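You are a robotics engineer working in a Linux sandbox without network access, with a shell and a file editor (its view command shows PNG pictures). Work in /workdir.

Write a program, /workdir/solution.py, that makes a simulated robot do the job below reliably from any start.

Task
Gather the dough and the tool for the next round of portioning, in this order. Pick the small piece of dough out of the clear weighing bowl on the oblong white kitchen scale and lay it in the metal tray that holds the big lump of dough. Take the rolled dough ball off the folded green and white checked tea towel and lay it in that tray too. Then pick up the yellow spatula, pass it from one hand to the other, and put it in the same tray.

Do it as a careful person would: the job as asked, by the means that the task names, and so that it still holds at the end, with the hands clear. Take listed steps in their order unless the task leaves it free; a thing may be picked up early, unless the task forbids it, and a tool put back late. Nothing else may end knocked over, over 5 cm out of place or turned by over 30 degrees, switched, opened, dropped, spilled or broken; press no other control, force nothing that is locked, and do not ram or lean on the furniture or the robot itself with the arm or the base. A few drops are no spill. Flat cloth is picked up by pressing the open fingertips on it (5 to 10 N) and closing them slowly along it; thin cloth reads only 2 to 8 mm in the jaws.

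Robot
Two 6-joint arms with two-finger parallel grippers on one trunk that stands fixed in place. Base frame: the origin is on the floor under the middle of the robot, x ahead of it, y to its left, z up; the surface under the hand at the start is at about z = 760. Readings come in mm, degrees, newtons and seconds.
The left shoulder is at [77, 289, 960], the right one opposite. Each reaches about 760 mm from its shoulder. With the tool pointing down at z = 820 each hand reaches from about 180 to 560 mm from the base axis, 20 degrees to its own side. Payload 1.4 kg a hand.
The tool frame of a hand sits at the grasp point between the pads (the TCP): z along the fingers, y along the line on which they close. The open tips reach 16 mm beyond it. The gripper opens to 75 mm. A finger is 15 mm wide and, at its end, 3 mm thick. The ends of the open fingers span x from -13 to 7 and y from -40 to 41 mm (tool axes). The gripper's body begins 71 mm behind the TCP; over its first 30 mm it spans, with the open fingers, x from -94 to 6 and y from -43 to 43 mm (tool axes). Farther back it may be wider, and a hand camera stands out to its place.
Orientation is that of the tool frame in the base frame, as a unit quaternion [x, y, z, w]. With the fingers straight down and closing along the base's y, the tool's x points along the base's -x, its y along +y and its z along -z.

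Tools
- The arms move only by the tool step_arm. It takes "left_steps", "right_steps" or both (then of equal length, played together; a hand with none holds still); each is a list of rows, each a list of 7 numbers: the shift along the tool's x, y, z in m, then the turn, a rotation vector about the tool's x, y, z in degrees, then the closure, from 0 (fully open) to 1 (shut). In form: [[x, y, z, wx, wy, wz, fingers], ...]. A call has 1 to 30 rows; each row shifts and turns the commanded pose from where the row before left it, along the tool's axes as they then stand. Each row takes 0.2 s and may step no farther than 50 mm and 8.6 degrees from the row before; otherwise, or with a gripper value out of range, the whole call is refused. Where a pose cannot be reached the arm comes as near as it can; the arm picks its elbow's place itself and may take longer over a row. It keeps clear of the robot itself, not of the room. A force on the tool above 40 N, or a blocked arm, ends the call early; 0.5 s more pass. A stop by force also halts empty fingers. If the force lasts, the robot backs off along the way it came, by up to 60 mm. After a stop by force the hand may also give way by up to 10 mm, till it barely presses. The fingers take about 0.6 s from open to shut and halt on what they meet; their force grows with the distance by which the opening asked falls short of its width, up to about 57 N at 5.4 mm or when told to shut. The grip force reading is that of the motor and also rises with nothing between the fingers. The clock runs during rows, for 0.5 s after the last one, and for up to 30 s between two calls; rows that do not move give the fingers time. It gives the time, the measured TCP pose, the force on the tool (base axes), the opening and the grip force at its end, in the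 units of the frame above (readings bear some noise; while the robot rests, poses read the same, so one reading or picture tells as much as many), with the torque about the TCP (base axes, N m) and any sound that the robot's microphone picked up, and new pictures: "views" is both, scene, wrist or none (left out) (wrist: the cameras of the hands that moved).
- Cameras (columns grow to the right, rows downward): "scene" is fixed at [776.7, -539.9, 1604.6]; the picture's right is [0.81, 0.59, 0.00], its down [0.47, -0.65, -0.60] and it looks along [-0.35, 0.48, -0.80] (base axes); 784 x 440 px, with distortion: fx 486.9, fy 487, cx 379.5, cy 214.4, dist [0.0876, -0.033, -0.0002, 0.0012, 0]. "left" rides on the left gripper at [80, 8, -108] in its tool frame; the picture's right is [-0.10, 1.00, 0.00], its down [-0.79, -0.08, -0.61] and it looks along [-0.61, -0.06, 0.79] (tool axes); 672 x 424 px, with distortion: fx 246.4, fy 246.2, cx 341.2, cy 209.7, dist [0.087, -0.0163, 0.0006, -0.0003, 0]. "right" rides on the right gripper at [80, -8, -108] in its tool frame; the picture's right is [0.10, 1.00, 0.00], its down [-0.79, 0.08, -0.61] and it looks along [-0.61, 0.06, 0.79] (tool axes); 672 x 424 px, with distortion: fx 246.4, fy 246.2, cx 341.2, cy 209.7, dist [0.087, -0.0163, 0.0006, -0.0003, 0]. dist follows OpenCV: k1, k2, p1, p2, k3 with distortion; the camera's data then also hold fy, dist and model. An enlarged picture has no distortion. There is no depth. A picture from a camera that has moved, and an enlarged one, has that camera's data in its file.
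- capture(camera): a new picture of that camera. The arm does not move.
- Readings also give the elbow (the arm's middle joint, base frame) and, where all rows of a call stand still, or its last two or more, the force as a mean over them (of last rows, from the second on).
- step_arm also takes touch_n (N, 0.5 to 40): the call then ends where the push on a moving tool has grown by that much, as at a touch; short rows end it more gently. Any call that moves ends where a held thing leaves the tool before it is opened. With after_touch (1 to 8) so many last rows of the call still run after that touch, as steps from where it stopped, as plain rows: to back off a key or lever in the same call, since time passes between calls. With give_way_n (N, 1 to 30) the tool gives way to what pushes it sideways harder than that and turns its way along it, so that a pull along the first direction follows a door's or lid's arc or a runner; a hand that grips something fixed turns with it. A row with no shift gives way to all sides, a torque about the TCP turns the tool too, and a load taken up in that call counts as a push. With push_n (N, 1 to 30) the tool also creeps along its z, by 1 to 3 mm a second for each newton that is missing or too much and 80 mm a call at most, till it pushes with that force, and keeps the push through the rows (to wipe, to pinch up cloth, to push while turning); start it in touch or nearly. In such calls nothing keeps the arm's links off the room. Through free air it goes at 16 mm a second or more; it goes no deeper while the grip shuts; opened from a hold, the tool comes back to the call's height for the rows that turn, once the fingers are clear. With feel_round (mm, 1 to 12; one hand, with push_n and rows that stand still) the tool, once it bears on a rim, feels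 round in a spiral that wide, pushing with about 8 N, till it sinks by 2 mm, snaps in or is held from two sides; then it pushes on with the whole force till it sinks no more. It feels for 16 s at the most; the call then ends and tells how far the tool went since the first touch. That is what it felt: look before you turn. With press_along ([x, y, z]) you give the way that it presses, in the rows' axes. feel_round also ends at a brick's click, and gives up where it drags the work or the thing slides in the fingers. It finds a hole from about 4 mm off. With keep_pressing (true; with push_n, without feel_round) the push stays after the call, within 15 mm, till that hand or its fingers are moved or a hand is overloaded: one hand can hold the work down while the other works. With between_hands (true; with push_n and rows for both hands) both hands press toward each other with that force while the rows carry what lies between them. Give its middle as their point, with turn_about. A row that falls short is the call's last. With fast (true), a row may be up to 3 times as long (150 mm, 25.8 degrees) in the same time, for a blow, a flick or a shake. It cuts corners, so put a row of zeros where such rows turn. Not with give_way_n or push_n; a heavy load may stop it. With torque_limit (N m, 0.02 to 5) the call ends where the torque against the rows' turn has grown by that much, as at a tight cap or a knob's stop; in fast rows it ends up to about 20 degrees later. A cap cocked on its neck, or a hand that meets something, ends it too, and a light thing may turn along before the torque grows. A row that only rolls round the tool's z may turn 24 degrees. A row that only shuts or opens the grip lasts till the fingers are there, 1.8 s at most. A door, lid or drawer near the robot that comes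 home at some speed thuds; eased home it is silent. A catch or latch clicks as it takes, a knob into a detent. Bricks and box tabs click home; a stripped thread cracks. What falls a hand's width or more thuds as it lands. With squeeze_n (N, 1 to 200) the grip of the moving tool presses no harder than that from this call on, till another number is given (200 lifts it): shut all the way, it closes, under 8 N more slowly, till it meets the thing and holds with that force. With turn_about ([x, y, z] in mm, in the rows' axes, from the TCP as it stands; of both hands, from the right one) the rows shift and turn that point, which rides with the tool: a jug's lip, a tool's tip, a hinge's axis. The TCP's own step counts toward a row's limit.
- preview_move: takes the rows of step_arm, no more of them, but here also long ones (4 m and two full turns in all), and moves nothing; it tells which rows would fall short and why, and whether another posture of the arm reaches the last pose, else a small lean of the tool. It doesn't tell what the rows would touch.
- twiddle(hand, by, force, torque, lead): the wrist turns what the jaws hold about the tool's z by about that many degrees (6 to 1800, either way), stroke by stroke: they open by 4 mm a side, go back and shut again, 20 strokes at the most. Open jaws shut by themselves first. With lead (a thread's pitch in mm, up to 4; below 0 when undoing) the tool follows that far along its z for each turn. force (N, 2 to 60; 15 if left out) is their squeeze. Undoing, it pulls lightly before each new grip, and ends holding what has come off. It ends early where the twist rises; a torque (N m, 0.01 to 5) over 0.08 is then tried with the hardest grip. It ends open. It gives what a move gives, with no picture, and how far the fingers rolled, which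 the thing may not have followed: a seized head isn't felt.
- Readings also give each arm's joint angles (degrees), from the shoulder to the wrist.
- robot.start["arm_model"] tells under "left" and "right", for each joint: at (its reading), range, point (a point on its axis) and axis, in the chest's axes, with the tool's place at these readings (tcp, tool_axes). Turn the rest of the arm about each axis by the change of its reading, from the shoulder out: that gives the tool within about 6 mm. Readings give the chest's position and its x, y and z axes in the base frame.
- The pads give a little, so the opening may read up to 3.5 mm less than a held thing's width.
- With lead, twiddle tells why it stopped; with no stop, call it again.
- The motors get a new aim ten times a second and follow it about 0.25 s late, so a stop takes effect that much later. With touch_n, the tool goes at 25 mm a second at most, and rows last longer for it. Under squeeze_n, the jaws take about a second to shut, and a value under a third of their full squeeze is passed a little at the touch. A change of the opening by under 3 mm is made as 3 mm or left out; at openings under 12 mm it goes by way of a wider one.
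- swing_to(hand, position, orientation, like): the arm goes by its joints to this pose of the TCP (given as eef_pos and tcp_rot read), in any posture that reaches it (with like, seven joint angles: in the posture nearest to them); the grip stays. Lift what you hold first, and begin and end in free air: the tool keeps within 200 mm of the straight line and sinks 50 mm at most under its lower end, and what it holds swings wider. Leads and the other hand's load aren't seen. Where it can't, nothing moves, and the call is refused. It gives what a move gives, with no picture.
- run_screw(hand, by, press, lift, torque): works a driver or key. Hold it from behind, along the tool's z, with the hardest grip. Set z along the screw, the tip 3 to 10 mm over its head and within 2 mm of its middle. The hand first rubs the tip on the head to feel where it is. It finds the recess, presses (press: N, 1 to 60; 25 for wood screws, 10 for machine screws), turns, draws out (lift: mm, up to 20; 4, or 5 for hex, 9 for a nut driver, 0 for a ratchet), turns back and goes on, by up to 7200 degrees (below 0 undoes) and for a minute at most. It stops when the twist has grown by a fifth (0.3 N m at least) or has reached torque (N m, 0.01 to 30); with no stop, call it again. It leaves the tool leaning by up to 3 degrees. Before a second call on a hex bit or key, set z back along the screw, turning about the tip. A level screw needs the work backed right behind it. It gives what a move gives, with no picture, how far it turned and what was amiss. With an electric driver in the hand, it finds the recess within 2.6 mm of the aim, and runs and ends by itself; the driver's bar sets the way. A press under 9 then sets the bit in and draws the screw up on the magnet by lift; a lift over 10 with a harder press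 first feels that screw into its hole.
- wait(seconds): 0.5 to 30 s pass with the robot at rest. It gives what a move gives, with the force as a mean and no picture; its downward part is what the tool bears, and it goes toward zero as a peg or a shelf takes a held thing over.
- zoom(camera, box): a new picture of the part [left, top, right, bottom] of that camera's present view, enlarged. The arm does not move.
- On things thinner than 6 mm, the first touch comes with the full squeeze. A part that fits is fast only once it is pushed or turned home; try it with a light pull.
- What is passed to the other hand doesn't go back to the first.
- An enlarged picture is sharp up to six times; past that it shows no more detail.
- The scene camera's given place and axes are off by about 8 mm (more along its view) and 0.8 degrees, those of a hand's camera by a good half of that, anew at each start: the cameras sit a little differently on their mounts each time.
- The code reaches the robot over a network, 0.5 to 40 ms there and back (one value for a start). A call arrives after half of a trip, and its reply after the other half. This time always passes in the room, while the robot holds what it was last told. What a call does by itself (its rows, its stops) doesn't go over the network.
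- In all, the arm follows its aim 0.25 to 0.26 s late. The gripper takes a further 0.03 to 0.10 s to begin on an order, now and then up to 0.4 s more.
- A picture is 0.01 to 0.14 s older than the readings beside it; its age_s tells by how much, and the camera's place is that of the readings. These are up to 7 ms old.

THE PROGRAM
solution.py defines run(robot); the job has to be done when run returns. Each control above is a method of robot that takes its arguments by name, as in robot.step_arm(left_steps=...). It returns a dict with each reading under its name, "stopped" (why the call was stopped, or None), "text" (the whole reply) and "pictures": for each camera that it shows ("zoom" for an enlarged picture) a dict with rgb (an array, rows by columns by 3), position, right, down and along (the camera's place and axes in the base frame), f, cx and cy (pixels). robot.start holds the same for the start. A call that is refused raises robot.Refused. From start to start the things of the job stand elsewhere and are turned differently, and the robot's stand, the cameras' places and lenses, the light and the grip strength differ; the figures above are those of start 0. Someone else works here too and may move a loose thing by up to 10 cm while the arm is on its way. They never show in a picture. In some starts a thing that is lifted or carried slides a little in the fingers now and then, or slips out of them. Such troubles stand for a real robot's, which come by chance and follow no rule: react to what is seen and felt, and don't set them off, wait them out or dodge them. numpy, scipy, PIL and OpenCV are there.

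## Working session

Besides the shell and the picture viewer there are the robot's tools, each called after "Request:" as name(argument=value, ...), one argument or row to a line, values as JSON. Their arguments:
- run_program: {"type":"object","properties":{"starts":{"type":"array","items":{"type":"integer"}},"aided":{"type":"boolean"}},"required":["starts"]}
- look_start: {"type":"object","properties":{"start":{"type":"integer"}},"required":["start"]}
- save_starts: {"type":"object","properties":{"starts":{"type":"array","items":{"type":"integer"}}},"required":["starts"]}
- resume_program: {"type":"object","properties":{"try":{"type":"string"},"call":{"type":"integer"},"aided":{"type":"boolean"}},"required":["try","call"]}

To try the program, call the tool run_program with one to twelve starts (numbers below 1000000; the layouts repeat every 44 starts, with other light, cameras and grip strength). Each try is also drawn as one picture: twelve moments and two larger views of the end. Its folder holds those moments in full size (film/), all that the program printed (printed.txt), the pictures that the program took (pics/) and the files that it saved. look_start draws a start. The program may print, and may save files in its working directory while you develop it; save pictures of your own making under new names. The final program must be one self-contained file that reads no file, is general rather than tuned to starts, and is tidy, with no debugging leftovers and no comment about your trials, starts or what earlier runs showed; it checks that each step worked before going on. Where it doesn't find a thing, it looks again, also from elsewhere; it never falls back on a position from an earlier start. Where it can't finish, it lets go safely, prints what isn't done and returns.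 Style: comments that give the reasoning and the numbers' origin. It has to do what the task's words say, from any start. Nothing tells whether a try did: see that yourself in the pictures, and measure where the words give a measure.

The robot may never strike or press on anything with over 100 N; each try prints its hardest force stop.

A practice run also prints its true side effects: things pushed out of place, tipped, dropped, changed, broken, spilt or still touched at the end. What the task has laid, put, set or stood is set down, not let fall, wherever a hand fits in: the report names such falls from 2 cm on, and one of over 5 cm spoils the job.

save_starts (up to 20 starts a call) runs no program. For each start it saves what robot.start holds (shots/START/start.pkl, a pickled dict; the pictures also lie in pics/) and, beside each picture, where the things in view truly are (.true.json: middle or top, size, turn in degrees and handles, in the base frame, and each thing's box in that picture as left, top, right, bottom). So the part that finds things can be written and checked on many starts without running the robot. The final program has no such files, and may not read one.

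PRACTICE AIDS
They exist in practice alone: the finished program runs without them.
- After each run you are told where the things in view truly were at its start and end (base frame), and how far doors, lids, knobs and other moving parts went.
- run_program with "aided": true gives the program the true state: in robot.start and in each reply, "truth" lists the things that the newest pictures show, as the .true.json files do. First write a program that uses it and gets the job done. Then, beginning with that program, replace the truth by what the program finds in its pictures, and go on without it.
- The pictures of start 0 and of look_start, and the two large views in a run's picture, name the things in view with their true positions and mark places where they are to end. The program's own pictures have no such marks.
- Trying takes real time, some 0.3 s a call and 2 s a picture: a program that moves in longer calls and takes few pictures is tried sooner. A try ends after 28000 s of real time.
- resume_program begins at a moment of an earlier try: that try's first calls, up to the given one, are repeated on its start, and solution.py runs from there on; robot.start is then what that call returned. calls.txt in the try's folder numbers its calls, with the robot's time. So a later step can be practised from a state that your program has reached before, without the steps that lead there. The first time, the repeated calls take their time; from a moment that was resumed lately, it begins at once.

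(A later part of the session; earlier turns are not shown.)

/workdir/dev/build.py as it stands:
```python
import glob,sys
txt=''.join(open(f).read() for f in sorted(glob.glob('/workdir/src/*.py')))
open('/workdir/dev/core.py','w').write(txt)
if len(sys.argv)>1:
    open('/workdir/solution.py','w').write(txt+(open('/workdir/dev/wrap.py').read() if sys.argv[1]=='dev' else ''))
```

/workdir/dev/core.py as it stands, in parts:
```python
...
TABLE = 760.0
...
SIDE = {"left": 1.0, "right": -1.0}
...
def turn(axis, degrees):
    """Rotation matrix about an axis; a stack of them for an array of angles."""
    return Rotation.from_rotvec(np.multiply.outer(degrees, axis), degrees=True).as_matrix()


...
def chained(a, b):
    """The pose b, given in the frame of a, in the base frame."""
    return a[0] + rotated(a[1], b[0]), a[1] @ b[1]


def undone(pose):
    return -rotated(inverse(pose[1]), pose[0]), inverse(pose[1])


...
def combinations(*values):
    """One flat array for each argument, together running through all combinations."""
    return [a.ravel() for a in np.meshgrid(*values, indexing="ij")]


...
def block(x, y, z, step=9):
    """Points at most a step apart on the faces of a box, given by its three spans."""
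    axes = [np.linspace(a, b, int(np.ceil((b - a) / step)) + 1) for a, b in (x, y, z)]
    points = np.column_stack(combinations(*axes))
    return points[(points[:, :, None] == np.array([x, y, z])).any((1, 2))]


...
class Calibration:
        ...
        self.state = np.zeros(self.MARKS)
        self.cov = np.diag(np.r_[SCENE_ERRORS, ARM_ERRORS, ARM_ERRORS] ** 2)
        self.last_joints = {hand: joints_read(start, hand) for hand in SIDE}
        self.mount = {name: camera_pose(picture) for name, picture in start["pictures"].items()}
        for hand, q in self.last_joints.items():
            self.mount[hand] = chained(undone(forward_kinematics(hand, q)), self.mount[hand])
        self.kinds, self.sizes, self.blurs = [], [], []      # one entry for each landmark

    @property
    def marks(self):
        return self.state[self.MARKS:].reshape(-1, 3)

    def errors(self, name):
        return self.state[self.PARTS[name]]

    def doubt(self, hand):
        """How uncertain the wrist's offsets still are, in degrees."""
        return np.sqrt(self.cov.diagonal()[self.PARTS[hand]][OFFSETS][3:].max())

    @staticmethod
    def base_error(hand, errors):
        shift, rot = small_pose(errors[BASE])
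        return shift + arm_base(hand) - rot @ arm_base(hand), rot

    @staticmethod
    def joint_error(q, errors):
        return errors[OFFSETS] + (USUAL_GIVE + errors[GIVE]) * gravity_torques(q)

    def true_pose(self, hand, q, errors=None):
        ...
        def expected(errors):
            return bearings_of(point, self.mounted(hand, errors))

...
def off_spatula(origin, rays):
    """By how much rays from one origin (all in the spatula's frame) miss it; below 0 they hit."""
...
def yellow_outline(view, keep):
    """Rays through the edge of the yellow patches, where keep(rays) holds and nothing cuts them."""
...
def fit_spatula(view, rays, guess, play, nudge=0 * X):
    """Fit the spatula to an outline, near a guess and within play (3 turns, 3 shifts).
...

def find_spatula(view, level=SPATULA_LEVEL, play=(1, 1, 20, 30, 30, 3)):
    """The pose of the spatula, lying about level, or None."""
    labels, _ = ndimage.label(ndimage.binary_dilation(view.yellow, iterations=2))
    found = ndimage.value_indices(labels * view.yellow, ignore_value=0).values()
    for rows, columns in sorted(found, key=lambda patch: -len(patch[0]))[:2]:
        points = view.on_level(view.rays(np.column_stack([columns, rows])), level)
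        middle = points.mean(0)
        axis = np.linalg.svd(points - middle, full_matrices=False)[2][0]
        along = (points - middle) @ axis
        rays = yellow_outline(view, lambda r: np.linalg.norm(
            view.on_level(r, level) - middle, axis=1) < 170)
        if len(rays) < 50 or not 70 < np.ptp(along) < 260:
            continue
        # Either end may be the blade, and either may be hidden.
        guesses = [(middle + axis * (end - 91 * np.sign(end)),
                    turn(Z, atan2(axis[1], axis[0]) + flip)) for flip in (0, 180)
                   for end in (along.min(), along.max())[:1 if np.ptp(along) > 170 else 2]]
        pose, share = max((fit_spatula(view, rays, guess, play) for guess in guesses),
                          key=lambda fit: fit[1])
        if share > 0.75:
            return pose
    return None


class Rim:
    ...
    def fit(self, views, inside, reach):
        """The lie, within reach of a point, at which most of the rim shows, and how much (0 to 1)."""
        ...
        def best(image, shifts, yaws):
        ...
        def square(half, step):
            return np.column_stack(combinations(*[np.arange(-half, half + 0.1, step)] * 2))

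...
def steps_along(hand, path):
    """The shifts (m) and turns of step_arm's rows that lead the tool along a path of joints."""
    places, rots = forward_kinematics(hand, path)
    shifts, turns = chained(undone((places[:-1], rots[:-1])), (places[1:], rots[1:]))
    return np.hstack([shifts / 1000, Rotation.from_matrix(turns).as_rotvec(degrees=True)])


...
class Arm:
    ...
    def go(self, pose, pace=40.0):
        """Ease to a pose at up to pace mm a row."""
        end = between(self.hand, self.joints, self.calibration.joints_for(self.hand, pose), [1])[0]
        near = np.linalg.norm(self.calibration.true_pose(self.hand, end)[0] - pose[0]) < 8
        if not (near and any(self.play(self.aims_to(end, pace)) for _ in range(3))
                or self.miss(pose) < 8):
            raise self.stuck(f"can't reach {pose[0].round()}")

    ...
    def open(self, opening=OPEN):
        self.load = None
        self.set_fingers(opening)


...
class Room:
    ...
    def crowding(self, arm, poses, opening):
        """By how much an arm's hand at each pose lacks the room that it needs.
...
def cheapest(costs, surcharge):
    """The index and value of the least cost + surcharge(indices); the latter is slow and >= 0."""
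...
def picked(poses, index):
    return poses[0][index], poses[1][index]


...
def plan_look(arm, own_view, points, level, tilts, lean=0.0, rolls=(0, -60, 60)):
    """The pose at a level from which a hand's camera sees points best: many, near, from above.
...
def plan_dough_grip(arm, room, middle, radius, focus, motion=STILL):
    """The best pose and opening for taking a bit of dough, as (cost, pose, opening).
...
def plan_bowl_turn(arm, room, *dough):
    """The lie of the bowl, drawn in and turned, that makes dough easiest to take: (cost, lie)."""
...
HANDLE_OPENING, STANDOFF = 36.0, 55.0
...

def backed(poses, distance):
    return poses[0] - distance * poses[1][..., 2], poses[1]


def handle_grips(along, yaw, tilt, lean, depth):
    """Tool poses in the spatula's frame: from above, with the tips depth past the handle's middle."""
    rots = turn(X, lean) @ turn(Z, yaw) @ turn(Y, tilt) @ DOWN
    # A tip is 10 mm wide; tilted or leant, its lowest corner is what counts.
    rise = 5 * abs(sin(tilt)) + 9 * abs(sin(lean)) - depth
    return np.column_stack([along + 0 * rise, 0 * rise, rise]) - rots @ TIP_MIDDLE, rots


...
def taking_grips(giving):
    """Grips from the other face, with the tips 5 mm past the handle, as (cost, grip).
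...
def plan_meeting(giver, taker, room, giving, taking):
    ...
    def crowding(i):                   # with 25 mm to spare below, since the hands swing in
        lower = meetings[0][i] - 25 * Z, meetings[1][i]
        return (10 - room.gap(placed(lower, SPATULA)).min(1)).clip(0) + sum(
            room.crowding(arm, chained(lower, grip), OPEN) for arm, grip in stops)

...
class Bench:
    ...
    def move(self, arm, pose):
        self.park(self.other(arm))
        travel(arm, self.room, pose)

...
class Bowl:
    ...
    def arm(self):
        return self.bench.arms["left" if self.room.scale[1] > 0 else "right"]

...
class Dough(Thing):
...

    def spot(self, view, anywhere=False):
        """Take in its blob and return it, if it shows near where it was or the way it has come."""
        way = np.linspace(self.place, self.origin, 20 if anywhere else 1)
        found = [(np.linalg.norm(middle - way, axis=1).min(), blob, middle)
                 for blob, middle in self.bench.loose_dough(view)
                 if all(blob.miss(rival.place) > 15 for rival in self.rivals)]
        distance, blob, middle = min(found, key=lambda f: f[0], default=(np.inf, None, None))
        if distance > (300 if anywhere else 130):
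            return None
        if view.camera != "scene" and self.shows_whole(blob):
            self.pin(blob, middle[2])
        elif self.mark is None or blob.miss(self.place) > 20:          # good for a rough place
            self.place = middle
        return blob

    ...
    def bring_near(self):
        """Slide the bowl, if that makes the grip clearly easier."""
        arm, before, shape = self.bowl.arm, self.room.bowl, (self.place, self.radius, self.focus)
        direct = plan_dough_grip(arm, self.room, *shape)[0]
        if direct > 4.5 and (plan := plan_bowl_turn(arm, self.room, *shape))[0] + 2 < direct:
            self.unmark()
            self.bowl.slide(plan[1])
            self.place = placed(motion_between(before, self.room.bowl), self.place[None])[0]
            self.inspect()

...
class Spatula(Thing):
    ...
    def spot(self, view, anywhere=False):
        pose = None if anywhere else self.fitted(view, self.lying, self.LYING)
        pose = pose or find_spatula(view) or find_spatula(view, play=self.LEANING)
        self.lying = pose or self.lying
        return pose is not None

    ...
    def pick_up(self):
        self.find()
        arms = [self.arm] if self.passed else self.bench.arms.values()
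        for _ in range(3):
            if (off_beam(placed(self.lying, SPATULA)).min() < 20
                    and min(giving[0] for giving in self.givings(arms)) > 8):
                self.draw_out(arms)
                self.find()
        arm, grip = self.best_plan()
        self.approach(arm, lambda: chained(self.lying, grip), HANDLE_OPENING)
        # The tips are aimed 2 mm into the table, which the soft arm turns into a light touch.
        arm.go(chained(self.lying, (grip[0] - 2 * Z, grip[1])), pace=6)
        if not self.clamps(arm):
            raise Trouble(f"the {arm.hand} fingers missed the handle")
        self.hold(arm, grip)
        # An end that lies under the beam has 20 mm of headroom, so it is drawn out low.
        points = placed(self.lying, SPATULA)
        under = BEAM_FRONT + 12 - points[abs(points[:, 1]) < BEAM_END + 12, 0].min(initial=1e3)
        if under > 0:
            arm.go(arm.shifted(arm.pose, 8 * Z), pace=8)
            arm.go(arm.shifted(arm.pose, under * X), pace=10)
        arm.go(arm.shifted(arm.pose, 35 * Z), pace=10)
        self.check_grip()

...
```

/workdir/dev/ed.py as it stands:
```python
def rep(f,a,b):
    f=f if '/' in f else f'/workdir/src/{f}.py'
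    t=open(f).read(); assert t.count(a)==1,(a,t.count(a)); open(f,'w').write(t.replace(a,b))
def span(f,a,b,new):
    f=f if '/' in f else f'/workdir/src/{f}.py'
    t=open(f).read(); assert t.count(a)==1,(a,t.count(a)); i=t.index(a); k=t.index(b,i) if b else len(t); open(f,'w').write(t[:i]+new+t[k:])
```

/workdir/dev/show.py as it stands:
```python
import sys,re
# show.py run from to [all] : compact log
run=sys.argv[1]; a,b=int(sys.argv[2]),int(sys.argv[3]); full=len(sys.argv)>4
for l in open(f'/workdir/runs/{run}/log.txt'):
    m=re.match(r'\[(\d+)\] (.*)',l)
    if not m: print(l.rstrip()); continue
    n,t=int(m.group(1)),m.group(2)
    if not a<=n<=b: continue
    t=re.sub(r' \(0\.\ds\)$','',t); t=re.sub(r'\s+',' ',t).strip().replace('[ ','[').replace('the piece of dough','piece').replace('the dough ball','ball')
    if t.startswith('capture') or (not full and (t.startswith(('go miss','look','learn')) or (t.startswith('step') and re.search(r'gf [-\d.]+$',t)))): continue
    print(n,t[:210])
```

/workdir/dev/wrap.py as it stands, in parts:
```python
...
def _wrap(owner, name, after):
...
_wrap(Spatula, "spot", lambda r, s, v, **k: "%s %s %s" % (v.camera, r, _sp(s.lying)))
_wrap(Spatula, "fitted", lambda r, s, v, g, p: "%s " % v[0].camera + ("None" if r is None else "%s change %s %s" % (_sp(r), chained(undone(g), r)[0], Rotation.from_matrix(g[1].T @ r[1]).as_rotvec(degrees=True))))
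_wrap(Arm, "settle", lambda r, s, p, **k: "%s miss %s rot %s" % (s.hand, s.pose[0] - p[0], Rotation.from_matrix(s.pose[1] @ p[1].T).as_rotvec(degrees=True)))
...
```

```bash
cd /workdir/dev; cat > /tmp/e.py <<'EOF'
from ed import *
span('i_job','''    @staticmethod
    def fitted(view, guess, play):''','''    def spot(self, view, anywhere=False):
        pose = None''','')
rep('d_find','''def find_spatula(view,''','''def follow_spatula(view, guess, play):
    """The spatula's pose near a guess, or None if the view doesn't bear that out."""
    origin, rot = chained(undone(guess), view.pose)
    rays = yellow_outline(view, lambda r: off_spatula(origin, r @ rot.T) < 30)
    if len(rays) < 60:
        return None
    # If the guess is off by half the handle's width, the fit may cling to the wrong edge.
    fits = []
    for nudge in (0 * X, 8 * Y, -8 * Y, 8 * X, -8 * X):
        fits.append(fit_spatula(view, rays, guess, play, nudge))
        if fits[-1][1] > 0.9:
            break
    pose, share = max(fits, key=lambda fit: fit[1])
    return pose if share > 0.7 else None


def find_spatula(view,''')
t=open('/workdir/src/i_job.py').read().replace('self.fitted(','follow_spatula('); open('/workdir/src/i_job.py','w').write(t)
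rep('/workdir/dev/wrap.py','_wrap(Spatula, "fitted", lambda r, s, v, g, p: "%s " % v[0].camera','_wrap(_G, "follow_spatula", lambda r, v, g, p: "%s " % v.camera')
EOF
PYTHONPATH=. python /tmp/e.py; cd ..; python dev/build.py; awk 'length>100 {print FILENAME": "FNR": "length": "$0}' src/*.py; python -m pyflakes dev/core.py 2>&1 | head; python - <<'EOF'
import ast,re,collections
t=open('/workdir/dev/core.py').read()
tree=ast.parse(t)
names=set()
for n in ast.walk(tree):
    if isinstance(n,(ast.FunctionDef,ast.ClassDef)): names.add(n.name)
    if isinstance(n,ast.Name) and isinstance(n.ctx,ast.Store): names.add(n.id)
    if isinstance(n,ast.Attribute) and isinstance(n.ctx,ast.Store): names.add(n.attr)
    if isinstance(n,ast.arg): names.add(n.arg)
c=collections.Counter(re.findall(r'\w+',t))
print([n for n in names if c[n]<2])
# unused args / locals
for f in ast.walk(tree):
    if isinstance(f,ast.FunctionDef):
        loads={n.id for n in ast.walk(f) if isinstance(n,ast.Name) and isinstance(n.ctx,ast.Load)}
        stores={n.id for n in ast.walk(f) if isinstance(n,ast.Name) and isinstance(n.ctx,ast.Store)}|{a.arg for a in f.args.args}
        u=stores-loads-{'_','self'}
        if u: print(f.name,u)
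EOF
```

```text
src/c_calib.py: 210: 101:             step = jacobian[rows], noise[np.ix_(rows, rows)], (seen[which] - expected[marks]).ravel()
src/d_find.py: 17: 101: SPATULA = np.vstack([block((-91, -17), (-20, 20), (-3.5, 0)), block((-17, 65), (-6, 6), (-3.5, 3.5)),
src/d_find.py: 146: 102:         """The lie, within reach of a point, at which most of the rim shows, and how much (0 to 1)."""
src/d_find.py: 163: 101:         rough = best(ndimage.gaussian_filter(edges, 1.5), square(reach, 4), range(0, self.period, 3))
src/e_eyes.py: 75: 101:         spatula = find_spatula(view, play=(5, 5, 20, 30, 30, 20) if rough else (1, 1, 20, 30, 30, 4))
src/f_move.py: 87: 101:         rows = [[*map(float, step), self.closure] for step in steps_along(self.hand, np.array(path))]
src/f_move.py: 136: 101:         """Stretched out, the hand still nods by up to 6 degrees as a move ends, but not 0.5 s on."""
src/f_move.py: 222: 101:         self.bowl = self.scale = None  # the bowl's lie, and the one it has in its place on the scale
src/g_plan.py: 153: 102:     """Tool poses in the spatula's frame: from above, with the tips depth past the handle's middle."""
src/g_plan.py: 211: 101:     lying = chained(picked(beds[0], which), (np.zeros(3), turn(X, roll + 180 * (grip[1][2, 2] > 0))))
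src/g_plan.py: 217: 104:     best, cost = cheapest(costs, lambda i: room.crowding(arm, (poses[0][i] + 3 * Z, poses[1][i]), 20.0))
src/g_plan.py: 230: 101:         grips = chained(face, handle_grips(along, yaw + 0 * along, tilt + 0 * along, 0 * along, 8.5))
src/h_bench.py: 62: 102:         self.move(arm, plan_look(arm, self.first[arm.hand], points, TABLE + height, range(0, 51, 10)))
src/h_bench.py: 86: 101:         for hand in sorted(SIDE, key=lambda hand: -SIDE[hand] * self.calibration.marks[:, 1].mean()):
src/i_job.py: 6: 101: FINGER_STEP = 3.6                      # safely more than the 3 mm that the fingers move at the least
src/i_job.py: 104: 101:         """Lower it, open just enough, and draw the fingers out along themselves before they rise."""
src/i_job.py: 139: 101:         """Find its rim again, if need be with a hand: from high up, lest small errors distort it."""
src/i_job.py: 254: 102:             cost, pose, opening = plan_dough_grip(arm, self.room, self.place, self.radius, self.focus)
src/i_job.py: 331: 105:         """Go to a width, and on until the fingers press. With the least squeeze they don't overshoot."""
python3.13: No module named pyflakes
['run']
```

```bash
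cd /workdir/dev; cat > /tmp/e.py <<'EOF'
from ed import *
rep('c_calib','''            step = jacobian[rows], noise[np.ix_(rows, rows)], (seen[which] - expected[marks]).ravel()
''','''            surprise = (seen[which] - expected[marks]).ravel()
            step = jacobian[rows], noise[np.ix_(rows, rows)], surprise
''')
rep('d_find','''SPATULA = np.vstack([block((-91, -17), (-20, 20), (-3.5, 0)), block((-17, 65), (-6, 6), (-3.5, 3.5)),
                     block((65, 91), (-12, 12), (-3.5, 3.5))])
''','''SPATULA = np.vstack([block((-91, -17), (-20, 20), (-3.5, 0)),         # blade
                     block((-17, 65), (-6, 6), (-3.5, 3.5)),          # handle
                     block((65, 91), (-12, 12), (-3.5, 3.5))])        # ring
''')
rep('d_find','''"""The lie, within reach of a point, at which most of the rim shows, and how much (0 to 1)."""''','''"""The lie within reach of a point at which most of the rim shows, and a score up to 1."""''')
rep('d_find','''        rough = best(ndimage.gaussian_filter(edges, 1.5), square(reach, 4), range(0, self.period, 3))
''','''        blurred = ndimage.gaussian_filter(edges, 1.5)
        rough = best(blurred, square(reach, 4), range(0, self.period, 3))
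''')
rep('e_eyes','''        spatula = find_spatula(view, play=(5, 5, 20, 30, 30, 20) if rough else (1, 1, 20, 30, 30, 4))
''','''        play = (5, 5, 20, 30, 30, 20) if rough else (1, 1, 20, 30, 30, 4)
        spatula = find_spatula(view, play=play)
''')
rep('f_move','''        rows = [[*map(float, step), self.closure] for step in steps_along(self.hand, np.array(path))]
''','''        rows = [[*step, self.closure] for step in steps_along(self.hand, np.array(path)).tolist()]
''')
rep('f_move','''"""Stretched out, the hand still nods by up to 6 degrees as a move ends, but not 0.5 s on."""''','''"""Let the hand come to rest: stretched out, it still nods by 6 degrees as a move ends."""''')
rep('f_move','''# the bowl's lie, and the one it has in its place on the scale''','''# the bowl's lie, now and in its place on the scale''')
rep('g_plan','''"""Tool poses in the spatula's frame: from above, with the tips depth past the handle's middle."""''','''"""Tool poses in the spatula's frame: from above, the tips depth past the handle's middle."""''')
rep('g_plan','''def backed(poses, distance):
    return poses[0] - distance * poses[1][..., 2], poses[1]
''','''def backed(poses, distance):
    return poses[0] - distance * poses[1][..., 2], poses[1]


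def raised(poses, height):
    return poses[0] + height * Z, poses[1]
''')
rep('g_plan','''    best, cost = cheapest(costs, lambda i: room.crowding(
        arm, (poses[0][i] + 3 * Z, poses[1][i]), HANDLE_OPENING))
''','''    best, cost = cheapest(costs, lambda i: room.crowding(
        arm, raised(picked(poses, i), 3), HANDLE_OPENING))
''')
rep('g_plan','''    lying = chained(picked(beds[0], which), (np.zeros(3), turn(X, roll + 180 * (grip[1][2, 2] > 0))))
''','''    flip = 180 * (grip[1][2, 2] > 0)
    lying = chained(picked(beds[0], which), (np.zeros(3), turn(X, roll + flip)))
''')
rep('g_plan','''room.crowding(arm, (poses[0][i] + 3 * Z, poses[1][i]), 20.0))''','''room.crowding(arm, raised(picked(poses, i), 3), 20.0))''')
rep('g_plan','''        grips = chained(face, handle_grips(along, yaw + 0 * along, tilt + 0 * along, 0 * along, 8.5))
''','''        grips = chained(face, handle_grips(*combinations(along, yaw, tilt, 0), 8.5))
''')
rep('g_plan','''        lower = meetings[0][i] - 25 * Z, meetings[1][i]
''','''        lower = raised(picked(meetings, i), -25)
''')
rep('h_bench','''        self.move(arm, plan_look(arm, self.first[arm.hand], points, TABLE + height, range(0, 51, 10)))
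''','''        tilts = range(0, 51, 10)
        self.move(arm, plan_look(arm, self.first[arm.hand], points, TABLE + height, tilts))
''')
rep('h_bench','''        for hand in sorted(SIDE, key=lambda hand: -SIDE[hand] * self.calibration.marks[:, 1].mean()):
''','''        for hand in sorted(SIDE, reverse=bool(self.calibration.marks[:, 1].mean() < 0)):
''')
rep('i_job','''# safely more than the 3 mm that the fingers move at the least''','''# safely more than the fingers' least move of 3 mm''')
rep('i_job','''"""Lower it, open just enough, and draw the fingers out along themselves before they rise."""''','''"""Lower it, open just enough, and draw the fingers out along themselves, then up."""''')
rep('i_job','''"""Find its rim again, if need be with a hand: from high up, lest small errors distort it."""''','''"""Find its rim again; if need be with a hand, high up, where errors distort it least."""''')
rep('i_job','''            cost, pose, opening = plan_dough_grip(arm, self.room, self.place, self.radius, self.focus)
''','''            cost, pose, opening = plan_dough_grip(arm, self.room, *self.shape)
''')
rep('i_job','''        arm, before, shape = self.bowl.arm, self.room.bowl, (self.place, self.radius, self.focus)
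        direct = plan_dough_grip(arm, self.room, *shape)[0]
        if direct > 4.5 and (plan := plan_bowl_turn(arm, self.room, *shape))[0] + 2 < direct:''','''        arm, before = self.bowl.arm, self.room.bowl
        direct = plan_dough_grip(arm, self.room, *self.shape)[0]
        if direct > 4.5 and (plan := plan_bowl_turn(arm, self.room, *self.shape))[0] + 2 < direct:''')
rep('i_job','''    def spot(self, view, anywhere=False):
        """Take in its blob''','''    @property
    def shape(self):
        return self.place, self.radius, self.focus

    def spot(self, view, anywhere=False):
        """Take in its blob''')
rep('i_job','''"""Go to a width, and on until the fingers press. With the least squeeze they don't overshoot."""''','''"""Go to a width, and on until the fingers press. The least squeeze won't overshoot."""''')
rep('i_job','''        arm.go(chained(self.lying, (grip[0] - 2 * Z, grip[1])), pace=6)''','''        arm.go(chained(self.lying, raised(grip, -2)), pace=6)''')
EOF
PYTHONPATH=. python /tmp/e.py; cd ..; awk 'length>100 {print FILENAME": "FNR": "length": "$0}' src/*.py; python dev/build.py dev; python -c "
import sys; sys.path.insert(0,'dev'); import core; print(sorted(core.SIDE), list(core.taking_grips(core.picked(core.handle_grips(0,core.np.zeros(1),core.np.zeros(1),core.np.zeros(1),3.5),0)))[:1])"
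```

```text
['left', 'right'] [(np.float64(2.420528679114971), (array([ 3.94673703e+01, -1.05162904e-15, -8.58720279e+00]), array([[-9.39692621e-01,  0.00000000e+00,  3.42020143e-01],
       [ 4.18853874e-17, -1.00000000e+00,  1.15079156e-16],
       [ 3.42020143e-01,  1.22464680e-16,  9.39692621e-01]])))]
```

Request:
run_program(
  starts=[264,265,266,267,268,269,270,271,272,273,274,275],
  aided=true,
)

```text
start 264: the program ran to its end; ended at 328 s after 158 calls; force stops 0; side effects: none; picture: runs/049_start264/film.png
truly, at the start (base frame, mm): dough piece middle [643.0, -336.0, 812.0]; work tray top [608.0, -81.0, 763.0], turned -86.0 degrees; dough ball middle [380.0, -230.0, 786.0]; spatula middle [259.0, 87.0, 763.0], turned -172.0 degrees; work tray middle [608.0, -81.0, 774.0], turned -86.0 degrees; folded tea towel middle [355.0, -205.0, 768.0], turned -90.0 degrees; dough ball middle [514.0, 148.0, 773.0]; scale zero button middle [532.0, -328.0, 787.0], slid to -0.0 (shut 0.0, open 2.0); dough ball middle [561.0, 145.0, 774.0]; dough ball middle [574.0, 97.0, 774.0]; dough ball middle [561.0, 195.0, 772.0]; scale power button middle [604.0, -277.0, 787.0], slid to -0.0 (shut 0.0, open 2.0); dough piece middle [617.0, -97.0, 773.0]; dough piece middle [601.0, -21.0, 770.0]; dough ball middle [561.0, 239.0, 774.0]; tray of dough balls middle [566.0, 226.0, 774.0], turned -87.0 degrees
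truly, at the end (base frame, mm): dough piece middle [589.0, -159.0, 771.0]; work tray top [608.0, -81.0, 763.0], turned -86.0 degrees; dough ball middle [569.0, -83.0, 773.0]; spatula middle [520.0, -73.0, 766.0], turned 93.0 degrees; work tray middle [608.0, -81.0, 774.0], turned -86.0 degrees; folded tea towel middle [355.0, -205.0, 768.0], turned -90.0 degrees; scale zero button middle [532.0, -328.0, 787.0], slid to -0.0 (shut 0.0, open 2.0)
truly, parts that move: scale zero button slides from 0 (shut) to 2 (open) mm: -0 at the start, -0 to -0 on the way, -0 at the end; scale power button slides from 0 (shut) to 2 (open) mm: -0 at the start, -0 to -0 on the way, -0 at the end; round scale tare button slides from 0 (shut) to 2 (open) mm: -0 at the start, -0 to -0 on the way, -0 at the end; round scale power button slides from 0 (shut) to 2 (open) mm: -0 at the start, -0 to -0 on the way, -0 at the end

start 265: the program ran to its end; ended at 377 s after 197 calls; force stops 0; side effects: none; picture: runs/049_start265/film.png
truly, at the start (base frame, mm): dough piece middle [643.0, -336.0, 812.0]; work tray top [608.0, -81.0, 763.0], turned -86.0 degrees; dough ball middle [380.0, -230.0, 786.0]; spatula middle [235.0, 0.0, 763.0], turned -37.0 degrees; work tray middle [608.0, -81.0, 774.0], turned -86.0 degrees; folded tea towel middle [355.0, -205.0, 768.0], turned -90.0 degrees; dough ball middle [514.0, 147.0, 773.0]; scale zero button middle [532.0, -329.0, 787.0], slid to -0.0 (shut 0.0, open 2.0); dough ball middle [562.0, 144.0, 774.0]; dough ball middle [574.0, 97.0, 774.0]; scale power button middle [604.0, -277.0, 787.0], slid to -0.0 (shut 0.0, open 2.0); dough piece middle [617.0, -97.0, 773.0]; dough ball middle [561.0, 195.0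, 772.0]; dough piece middle [601.0, -21.0, 770.0]; dough piece middle [637.0, -126.0, 771.0]; dough ball middle [561.0, 239.0, 774.0]
truly, at the end (base frame, mm): dough piece middle [587.0, -172.0, 771.0]; work tray top [608.0, -81.0, 763.0], turned -86.0 degrees; dough ball middle [569.0, -67.0, 773.0]; spatula middle [517.0, -70.0, 766.0], turned 93.0 degrees; work tray middle [608.0, -81.0, 774.0], turned -86.0 degrees; folded tea towel middle [355.0, -205.0, 768.0], turned -90.0 degrees; scale zero button middle [532.0, -329.0, 787.0], slid to -0.0 (shut 0.0, open 2.0); dough ball middle [550.0, 334.0, 774.0]
truly, parts that move: scale zero button slides from 0 (shut) to 2 (open) mm: -0 at the start, -0 to -0 on the way, -0 at the end; scale power button slides from 0 (shut) to 2 (open) mm: -0 at the start, -0 to -0 on the way, -0 at the end; round scale tare button slides from 0 (shut) to 2 (open) mm: -0 at the start, -0 to -0 on the way, -0 at the end; round scale power button slides from 0 (shut) to 2 (open) mm: -0 at the start, -0 to -0 on the way, -0 at the end
the dough ball: it isn't in the right hand any more

start 266: the program ran to its end; ended at 306 s after 157 calls; force stops 0; side effects: none; picture: runs/049_start266/film.png
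truly, at the start (base frame, mm): dough piece middle [643.0, -336.0, 812.0]; work tray top [608.0, -81.0, 763.0], turned -86.0 degrees; dough ball middle [380.0, -230.0, 786.0]; spatula middle [306.0, 73.0, 763.0], turned 101.0 degrees; work tray middle [608.0, -81.0, 774.0], turned -86.0 degrees; folded tea towel middle [355.0, -205.0, 768.0], turned -90.0 degrees; scale zero button middle [532.0, -328.0, 787.0], slid to -0.0 (shut 0.0, open 2.0); dough ball middle [514.0, 148.0, 773.0]; scale power button middle [604.0, -277.0, 787.0], slid to -0.0 (shut 0.0, open 2.0); weighing bowl middle [622.0, -378.0, 833.0], turned -144.0 degrees; kitchen scale middle [604.0, -354.0, 780.0], turned -144.0 degrees; dough piece middle [617.0, -97.0, 773.0]; dough ball middle [561.0, 145.0, 774.0]; dough ball middle [574.0, 97.0, 774.0]; dough piece middle [637.0, -125.0, 771.0]; dough ball middle [561.0, 195.0, 772.0]
truly, at the end (base frame, mm): dough piece middle [599.0, -172.0, 771.0]; work tray top [608.0, -81.0, 763.0], turned -86.0 degrees; dough ball middle [509.0, -110.0, 772.0]; spatula middle [560.0, -69.0, 766.0], turned 91.0 degrees; work tray middle [608.0, -81.0, 774.0], turned -86.0 degrees; folded tea towel middle [355.0, -205.0, 768.0], turned -90.0 degrees; scale zero button middle [532.0, -328.0, 787.0], slid to -0.0 (shut 0.0, open 2.0); dough ball middle [550.0, 334.0, 774.0]; weighing bowl middle [621.0, -377.0, 833.0], turned -143.0 degrees
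truly, parts that move: scale zero button slides from 0 (shut) to 2 (open) mm: -0 at the start, -0 to -0 on the way, -0 at the end; scale power button slides from 0 (shut) to 2 (open) mm: -0 at the start, -0 to -0 on the way, -0 at the end; round scale tare button slides from 0 (shut) to 2 (open) mm: -0 at the start, -0 to -0 on the way, -0 at the end; round scale power button slides from 0 (shut) to 2 (open) mm: -0 at the start, -0 to -0 on the way, -0 at the end

start 267: the program ran to its end; ended at 317 s after 155 calls; force stops 0; side effects: none; picture: runs/049_start267/film.png
truly, at the start (base frame, mm): dough piece middle [643.0, -336.0, 812.0]; work tray top [608.0, -81.0, 763.0], turned -86.0 degrees; dough ball middle [380.0, -230.0, 786.0]; spatula middle [258.0, 62.0, 763.0], turned -76.0 degrees; work tray middle [608.0, -81.0, 774.0], turned -86.0 degrees; folded tea towel middle [355.0, -205.0, 768.0], turned -90.0 degrees; scale zero button middle [532.0, -329.0, 787.0], slid to -0.0 (shut 0.0, open 2.0); dough ball middle [514.0, 147.0, 773.0]; scale power button middle [604.0, -277.0, 787.0], slid to -0.0 (shut 0.0, open 2.0); weighing bowl middle [622.0, -379.0, 833.0], turned -144.0 degrees; dough ball middle [562.0, 144.0, 774.0]; kitchen scale middle [604.0, -354.0, 780.0], turned -144.0 degrees; dough ball middle [574.0, 97.0, 774.0]; dough ball middle [561.0, 195.0, 772.0]; dough piece middle [617.0, -97.0, 773.0]; dough piece middle [637.0, -126.0, 771.0]
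truly, at the end (base frame, mm): dough piece middle [602.0, -169.0, 771.0]; work tray top [608.0, -81.0, 763.0], turned -86.0 degrees; dough ball middle [567.0, -63.0, 773.0]; spatula middle [514.0, -90.0, 766.0], turned -87.0 degrees; work tray middle [608.0, -81.0, 774.0], turned -86.0 degrees; folded tea towel middle [355.0, -205.0, 768.0], turned -90.0 degrees; scale zero button middle [532.0, -329.0, 787.0], slid to -0.0 (shut 0.0, open 2.0); weighing bowl middle [624.0, -379.0, 833.0], turned -145.0 degrees
truly, parts that move: scale zero button slides from 0 (shut) to 2 (open) mm: -0 at the start, -0 to -0 on the way, -0 at the end; scale power button slides from 0 (shut) to 2 (open) mm: -0 at the start, -0 to -0 on the way, -0 at the end; round scale tare button slides from 0 (shut) to 2 (open) mm: -0 at the start, -0 to -0 on the way, -0 at the end; round scale power button slides from 0 (shut) to 2 (open) mm: -0 at the start, -0 to -0 on the way, -0 at the end

start 268: the program ran to its end; ended at 389 s after 191 calls; force stops 0; side effects: none; picture: runs/049_start268/film.png
truly, at the start (base frame, mm): dough piece middle [693.0, -336.0, 812.0]; work tray top [658.0, -81.0, 763.0], turned -86.0 degrees; dough ball middle [430.0, -230.0, 786.0]; spatula middle [326.0, 31.0, 763.0], turned 159.0 degrees; work tray middle [658.0, -81.0, 774.0], turned -86.0 degrees; folded tea towel middle [405.0, -205.0, 768.0], turned -90.0 degrees; scale zero button middle [582.0, -329.0, 787.0], slid to -0.0 (shut 0.0, open 2.0); dough ball middle [564.0, 147.0, 773.0]; scale power button middle [654.0, -277.0, 787.0], slid to -0.0 (shut 0.0, open 2.0); dough ball middle [612.0, 144.0, 774.0]; dough ball middle [624.0, 97.0, 774.0]; weighing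 bowl middle [672.0, -379.0, 833.0], turned -144.0 degrees; kitchen scale middle [654.0, -354.0, 780.0], turned -144.0 degrees; dough ball middle [611.0, 195.0, 772.0]; dough piece middle [667.0, -97.0, 773.0]; dough piece middle [687.0, -126.0, 771.0]
truly, at the end (base frame, mm): dough piece middle [626.0, -164.0, 771.0]; work tray top [658.0, -81.0, 763.0], turned -86.0 degrees; dough ball middle [607.0, -101.0, 773.0]; spatula middle [578.0, -83.0, 766.0], turned 88.0 degrees; work tray middle [658.0, -81.0, 774.0], turned -86.0 degrees; folded tea towel middle [405.0, -205.0, 768.0], turned -90.0 degrees; scale zero button middle [582.0, -329.0, 787.0], slid to -0.0 (shut 0.0, open 2.0)
truly, parts that move: scale zero button slides from 0 (shut) to 2 (open) mm: -0 at the start, -0 to -0 on the way, -0 at the end; scale power button slides from 0 (shut) to 2 (open) mm: -0 at the start, -0 to -0 on the way, -0 at the end; round scale tare button slides from 0 (shut) to 2 (open) mm: -0 at the start, -0 to -0 on the way, -0 at the end; round scale power button slides from 0 (shut) to 2 (open) mm: -0 at the start, -0 to -0 on the way, -0 at the end

start 269: the program ran to its end; ended at 513 s after 231 calls; force stops 0; side effects: none; picture: runs/049_start269/film.png
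truly, at the start (base frame, mm): dough piece middle [763.0, 218.0, 812.0]; work tray top [558.0, 373.0, 763.0], turned -41.0 degrees; dough ball middle [502.0, 106.0, 786.0]; spatula middle [255.0, 189.0, 763.0], turned -15.0 degrees; work tray middle [558.0, 373.0, 774.0], turned -41.0 degrees; dough ball middle [330.0, 468.0, 773.0]; dough ball middle [366.0, 499.0, 774.0]; dough ball middle [329.0, 535.0, 772.0]; dough ball middle [407.0, 474.0, 774.0]; folded tea towel middle [467.0, 106.0, 768.0], turned -45.0 degrees; dough ball middle [299.0, 566.0, 774.0]; tray of dough balls middle [311.0, 560.0, 774.0], turned -42.0 degrees; dough ball middle [393.0, 532.0, 772.0]; dough ball middle [361.0, 568.0, 773.0]; dough ball middle [438.0, 510.0, 773.0]; dough ball middle [263.0, 603.0, 773.0]
truly, at the end (base frame, mm): dough piece middle [544.0, 250.0, 772.0]; work tray top [558.0, 372.0, 763.0], turned -41.0 degrees; dough ball middle [497.0, 298.0, 773.0]; spatula middle [516.0, 344.0, 766.0], turned 155.0 degrees; work tray middle [558.0, 372.0, 774.0], turned -41.0 degrees; dough ball middle [330.0, 468.0, 773.0]; dough ball middle [299.0, 566.0, 774.0]; dough ball middle [329.0, 535.0, 772.0]; dough ball middle [366.0, 499.0, 774.0]; dough ball middle [263.0, 603.0, 773.0]; tray of dough balls middle [311.0, 560.0, 774.0], turned -42.0 degrees; dough ball middle [224.0, 625.0, 774.0]; dough ball middle [318.0, 605.0, 773.0]; dough ball middle [361.0, 568.0, 773.0]; dough ball middle [285.0, 630.0, 772.0]; dough ball middle [407.0, 474.0, 774.0]
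truly, parts that move: scale power button slides from 0 (shut) to 2 (open) mm: -0 at the start, -0 to -0 on the way, -0 at the end; scale zero button slides from 0 (shut) to 2 (open) mm: -0 at the start, -0 to -0 on the way, -0 at the end; round scale power button slides from 0 (shut) to 2 (open) mm: -0 at the start, -0 to -0 on the way, -0 at the end; round scale tare button slides from 0 (shut) to 2 (open) mm: -0 at the start, -0 to -0 on the way, -0 at the end

start 270: the program ran to its end; ended at 318 s after 162 calls; force stops 0; side effects: none; picture: runs/049_start270/film.png
truly, at the start (base frame, mm): dough piece middle [643.0, -336.0, 812.0]; work tray top [608.0, -81.0, 763.0], turned -86.0 degrees; dough ball middle [380.0, -230.0, 786.0]; spatula middle [235.0, 71.0, 763.0], turned -180.0 degrees; work tray middle [608.0, -81.0, 774.0], turned -86.0 degrees; folded tea towel middle [355.0, -205.0, 768.0], turned -90.0 degrees; dough ball middle [514.0, 147.0, 773.0]; dough ball middle [562.0, 144.0, 774.0]; dough ball middle [574.0, 97.0, 774.0]; scale zero button middle [532.0, -329.0, 787.0], slid to -0.0 (shut 0.0, open 2.0); dough ball middle [561.0, 195.0, 772.0]; dough ball middle [561.0, 239.0, 774.0]; tray of dough balls middle [566.0, 225.0, 774.0], turned -87.0 degrees; dough piece middle [601.0, -21.0, 770.0]; dough ball middle [604.0, 148.0, 772.0]; scale power button middle [604.0, -277.0, 787.0], slid to -0.0 (shut 0.0, open 2.0)
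truly, at the end (base frame, mm): dough piece middle [591.0, -165.0, 771.0]; work tray top [608.0, -81.0, 763.0], turned -86.0 degrees; dough ball middle [516.0, -183.0, 773.0]; spatula middle [532.0, -56.0, 766.0], turned 92.0 degrees; work tray middle [608.0, -81.0, 774.0], turned -86.0 degrees; folded tea towel middle [355.0, -205.0, 768.0], turned -90.0 degrees; scale zero button middle [532.0, -329.0, 787.0], slid to -0.0 (shut 0.0, open 2.0); dough ball middle [550.0, 334.0, 774.0]
truly, parts that move: scale zero button slides from 0 (shut) to 2 (open) mm: -0 at the start, -0 to -0 on the way, -0 at the end; scale power button slides from 0 (shut) to 2 (open) mm: -0 at the start, -0 to -0 on the way, -0 at the end; round scale power button slides from 0 (shut) to 2 (open) mm: -0 at the start, -0 to -0 on the way, -0 at the end; round scale tare button slides from 0 (shut) to 2 (open) mm: -0 at the start, -0 to -0 on the way, -0 at the end

start 271: the program ran to its end; ended at 715 s after 335 calls; force stops 0; side effects: ball is still touched; picture: runs/049_start271/film.png
truly, at the start (base frame, mm): dough piece middle [743.0, -136.0, 812.0]; work tray top [708.0, 119.0, 763.0], turned -86.0 degrees; dough ball middle [480.0, -30.0, 786.0]; spatula middle [351.0, 207.0, 763.0], turned 172.0 degrees; work tray middle [708.0, 119.0, 774.0], turned -86.0 degrees; folded tea towel middle [455.0, -5.0, 768.0], turned -90.0 degrees; dough ball middle [614.0, 348.0, 773.0]; scale zero button middle [632.0, -128.0, 787.0], slid to -0.0 (shut 0.0, open 2.0); dough ball middle [661.0, 345.0, 774.0]; dough ball middle [674.0, 297.0, 774.0]; dough ball middle [661.0, 395.0, 772.0]
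truly, at the end (base frame, mm): dough piece middle [685.0, 28.0, 771.0]; work tray top [708.0, 119.0, 763.0], turned -86.0 degrees; dough ball middle [244.0, 435.0, 980.0]; spatula middle [351.0, 207.0, 763.0], turned 172.0 degrees; work tray middle [708.0, 119.0, 774.0], turned -86.0 degrees
truly, parts that move: scale zero button slides from 0 (shut) to 2 (open) mm: -0 at the start, -0 to -0 on the way, -0 at the end; scale power button slides from 0 (shut) to 2 (open) mm: -0 at the start, -0 to -0 on the way, -0 at the end; round scale tare button slides from 0 (shut) to 2 (open) mm: -0 at the start, -0 to -0 on the way, -0 at the end; round scale power button slides from 0 (shut) to 2 (open) mm: -0 at the start, -0 to -0 on the way, -0 at the end
the dough ball: it isn't in the left hand any more
the dough ball: it doesn't show where it was
the dough ball: it doesn't show where it was
the dough ball: it doesn't show where it was
the dough ball: it doesn't show where it was
the dough ball: it has been moved
the dough ball: it doesn't show where it was
the dough ball: it doesn't show where it was
Stopped: the dough ball didn't get into the tray in 8 attempts. Still to be put in the tray: the dough ball, the spatula.

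start 272: the program ran to its end; ended at 317 s after 162 calls; force stops 0; side effects: none; picture: runs/049_start272/film.png
truly, at the start (base frame, mm): dough piece middle [643.0, -386.0, 812.0]; work tray top [608.0, -131.0, 763.0], turned -86.0 degrees; dough ball middle [380.0, -280.0, 786.0]; spatula middle [272.0, -71.0, 763.0], turned -1.0 degrees; work tray middle [608.0, -131.0, 774.0], turned -86.0 degrees; folded tea towel middle [355.0, -255.0, 768.0], turned -90.0 degrees; dough ball middle [514.0, 98.0, 773.0]; scale zero button middle [532.0, -378.0, 787.0], slid to -0.0 (shut 0.0, open 2.0); dough ball middle [561.0, 95.0, 774.0]; dough ball middle [574.0, 47.0, 774.0]; dough ball middle [561.0, 145.0, 772.0]; scale power button middle [604.0, -327.0, 787.0], slid to -0.0 (shut 0.0, open 2.0); dough ball middle [561.0, 189.0, 774.0]; tray of dough balls middle [566.0, 176.0, 774.0], turned -87.0 degrees; dough ball middle [604.0, 98.0, 772.0]; dough piece middle [601.0, -71.0, 770.0]
truly, at the end (base frame, mm): dough piece middle [522.0, -225.0, 771.0]; work tray top [608.0, -131.0, 763.0], turned -86.0 degrees; dough ball middle [507.0, -163.0, 773.0]; spatula middle [555.0, -135.0, 766.0], turned 106.0 degrees; work tray middle [608.0, -131.0, 774.0], turned -86.0 degrees; folded tea towel middle [355.0, -255.0, 768.0], turned -90.0 degrees; scale zero button middle [532.0, -378.0, 787.0], slid to -0.0 (shut 0.0, open 2.0); weighing bowl middle [622.0, -429.0, 833.0], turned -144.0 degrees; kitchen scale middle [604.0, -404.0, 780.0], turned -144.0 degrees
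truly, parts that move: scale zero button slides from 0 (shut) to 2 (open) mm: -0 at the start, -0 to -0 on the way, -0 at the end; scale power button slides from 0 (shut) to 2 (open) mm: -0 at the start, -0 to -0 on the way, -0 at the end; round scale tare button slides from 0 (shut) to 2 (open) mm: -0 at the start, -0 to -0 on the way, -0 at the end; round scale power button slides from 0 (shut) to 2 (open) mm: -0 at the start, -0 to -0 on the way, -0 at the end

start 273: the program ran to its end; ended at 355 s after 175 calls; force stops 0; side effects: none; picture: runs/049_start273/film.png
truly, at the start (base frame, mm): dough piece middle [643.0, -386.0, 812.0]; work tray top [608.0, -131.0, 763.0], turned -86.0 degrees; dough ball middle [380.0, -280.0, 786.0]; spatula middle [264.0, 7.0, 763.0], turned 6.0 degrees; work tray middle [608.0, -131.0, 774.0], turned -86.0 degrees; folded tea towel middle [355.0, -255.0, 768.0], turned -90.0 degrees; dough ball middle [514.0, 97.0, 773.0]; dough ball middle [562.0, 94.0, 774.0]; scale zero button middle [532.0, -379.0, 787.0], slid to -0.0 (shut 0.0, open 2.0); dough ball middle [574.0, 47.0, 774.0]; dough ball middle [561.0, 145.0, 772.0]; dough ball middle [561.0, 189.0, 774.0]; tray of dough balls middle [566.0, 175.0, 774.0], turned -87.0 degrees; dough ball middle [604.0, 98.0, 772.0]; scale power button middle [603.0, -327.0, 787.0], slid to -0.0 (shut 0.0, open 2.0); dough ball middle [562.0, 241.0, 773.0]
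truly, at the end (base frame, mm): dough piece middle [508.0, -186.0, 771.0]; work tray top [608.0, -131.0, 763.0], turned -86.0 degrees; dough ball middle [563.0, -30.0, 773.0]; spatula middle [554.0, -142.0, 766.0], turned 121.0 degrees; work tray middle [608.0, -131.0, 774.0], turned -86.0 degrees; folded tea towel middle [355.0, -255.0, 768.0], turned -90.0 degrees; scale zero button middle [532.0, -379.0, 787.0], slid to -0.0 (shut 0.0, open 2.0)
truly, parts that move: scale zero button slides from 0 (shut) to 2 (open) mm: -0 at the start, -0 to -0 on the way, -0 at the end; scale power button slides from 0 (shut) to 2 (open) mm: -0 at the start, -0 to -0 on the way, -0 at the end; round scale power button slides from 0 (shut) to 2 (open) mm: -0 at the start, -0 to -0 on the way, -0 at the end; round scale tare button slides from 0 (shut) to 2 (open) mm: -0 at the start, -0 to -0 on the way, -0 at the end
the spatula: it has been moved

start 274: the program ran to its end; ended at 395 s after 194 calls; force stops 0; side effects: none; picture: runs/049_start274/film.png
truly, at the start (base frame, mm): dough piece middle [693.0, -286.0, 812.0]; work tray top [658.0, -31.0, 763.0], turned -86.0 degrees; dough ball middle [430.0, -180.0, 786.0]; spatula middle [331.0, 38.0, 763.0], turned 165.0 degrees; work tray middle [658.0, -31.0, 774.0], turned -86.0 degrees; folded tea towel middle [405.0, -155.0, 768.0], turned -90.0 degrees; scale zero button middle [582.0, -279.0, 787.0], slid to -0.0 (shut 0.0, open 2.0); dough ball middle [564.0, 197.0, 773.0]; scale power button middle [654.0, -227.0, 787.0], slid to -0.0 (shut 0.0, open 2.0)
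truly, at the end (base frame, mm): dough piece middle [647.0, -121.0, 771.0]; work tray top [658.0, -31.0, 763.0], turned -86.0 degrees; dough ball middle [618.0, -46.0, 773.0]; spatula middle [573.0, -35.0, 766.0], turned 91.0 degrees; work tray middle [658.0, -31.0, 774.0], turned -86.0 degrees; folded tea towel middle [405.0, -154.0, 768.0], turned -90.0 degrees
truly, parts that move: scale zero button slides from 0 (shut) to 2 (open) mm: -0 at the start, -0 to -0 on the way, -0 at the end; scale power button slides from 0 (shut) to 2 (open) mm: -0 at the start, -0 to -0 on the way, -0 at the end; round scale power button slides from 0 (shut) to 2 (open) mm: -0 at the start, -0 to -0 on the way, -0 at the end; round scale tare button slides from 0 (shut) to 2 (open) mm: -0 at the start, -0 to -0 on the way, -0 at the end
the dough ball: the right arm was stopped in row 5 (right hand): the held thing left the tool; the commanded pose is now the measured one

start 275: the program ran to its end; ended at 326 s after 160 calls; force stops 0; side effects: none; picture: runs/049_start275/film.png
truly, at the start (base frame, mm): dough piece middle [643.0, -336.0, 812.0]; work tray top [608.0, -81.0, 763.0], turned -86.0 degrees; dough ball middle [380.0, -230.0, 786.0]; spatula middle [247.0, 40.0, 763.0], turned 112.0 degrees; work tray middle [608.0, -81.0, 774.0], turned -86.0 degrees; folded tea towel middle [355.0, -205.0, 768.0], turned -90.0 degrees; dough ball middle [514.0, 147.0, 773.0]; scale zero button middle [532.0, -329.0, 787.0], slid to -0.0 (shut 0.0, open 2.0); dough piece middle [617.0, -97.0, 773.0]; scale power button middle [604.0, -277.0, 787.0], slid to -0.0 (shut 0.0, open 2.0); dough ball middle [562.0, 144.0, 774.0]; dough piece middle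 [601.0, -21.0, 770.0]; dough ball middle [574.0, 97.0, 774.0]; dough ball middle [561.0, 195.0, 772.0]; dough piece middle [637.0, -126.0, 771.0]; dough piece middle [647.0, -100.0, 772.0]
truly, at the end (base frame, mm): dough piece middle [602.0, -173.0, 771.0]; work tray top [608.0, -81.0, 763.0], turned -86.0 degrees; dough ball middle [509.0, -128.0, 773.0]; spatula middle [555.0, -57.0, 766.0], turned 109.0 degrees; work tray middle [608.0, -81.0, 774.0], turned -86.0 degrees; folded tea towel middle [355.0, -205.0, 768.0], turned -90.0 degrees; scale zero button middle [532.0, -329.0, 787.0], slid to -0.0 (shut 0.0, open 2.0)
truly, parts that move: scale zero button slides from 0 (shut) to 2 (open) mm: -0 at the start, -0 to -0 on the way, -0 at the end; scale power button slides from 0 (shut) to 2 (open) mm: -0 at the start, -0 to -0 on the way, -0 at the end; round scale power button slides from 0 (shut) to 2 (open) mm: -0 at the start, -0 to -0 on the way, -0 at the end; round scale tare button slides from 0 (shut) to 2 (open) mm: -0 at the start, -0 to -0 on the way, -0 at the end
```

```bash
cd /workdir; cat dev/s.sh; grep -n "done\|follow_grip\|presses\|withdraw" runs/049_start271/log.txt | head -40
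```

```text
#!/bin/bash
python /workdir/dev/show.py $1 $2 $3 $4 | grep -v "(moved)\|plan_dough_place\|grip inf\|223. -\?463\|tray scene" | cut -c1-${W:-190}
192:[81] presses True 18.2 (0.0s)
194:[83] follow_grip True [ 7.5  0.  15.3] err [-1.1 -3.9 -5.1] (0.1s)
198:[86] follow_grip True [ 5.2  0.  13.8] err [ 0.2 -3.2 -2.1] (0.1s)
212:[92] follow_grip True [ 8.6  0.  16.1] err [ -2.5  -5.2 -10.5] (0.1s)
226:[99] deliver the piece of dough done (18.0s)
267:[120] presses True 21.2 (0.0s)
269:[122] follow_grip True [-0.5  0.  10.6] err [ 5.2 -3.8 -0.3] (0.1s)
273:[125] follow_grip False [-0.5  0.  10.6] err [  3.3 -17.2  23.8] (0.1s)
282:[130] withdraw  (0.1s)
335:[153] withdraw  (0.1s)
379:[172] withdraw  (0.1s)
417:[188] withdraw  (0.1s)
495:[223] withdraw  (0.1s)
561:[253] withdraw  (0.1s)
590:[265] withdraw  (0.1s)
663:[298] withdraw  (0.1s)
745:[335] withdraw  (0.0s)
```

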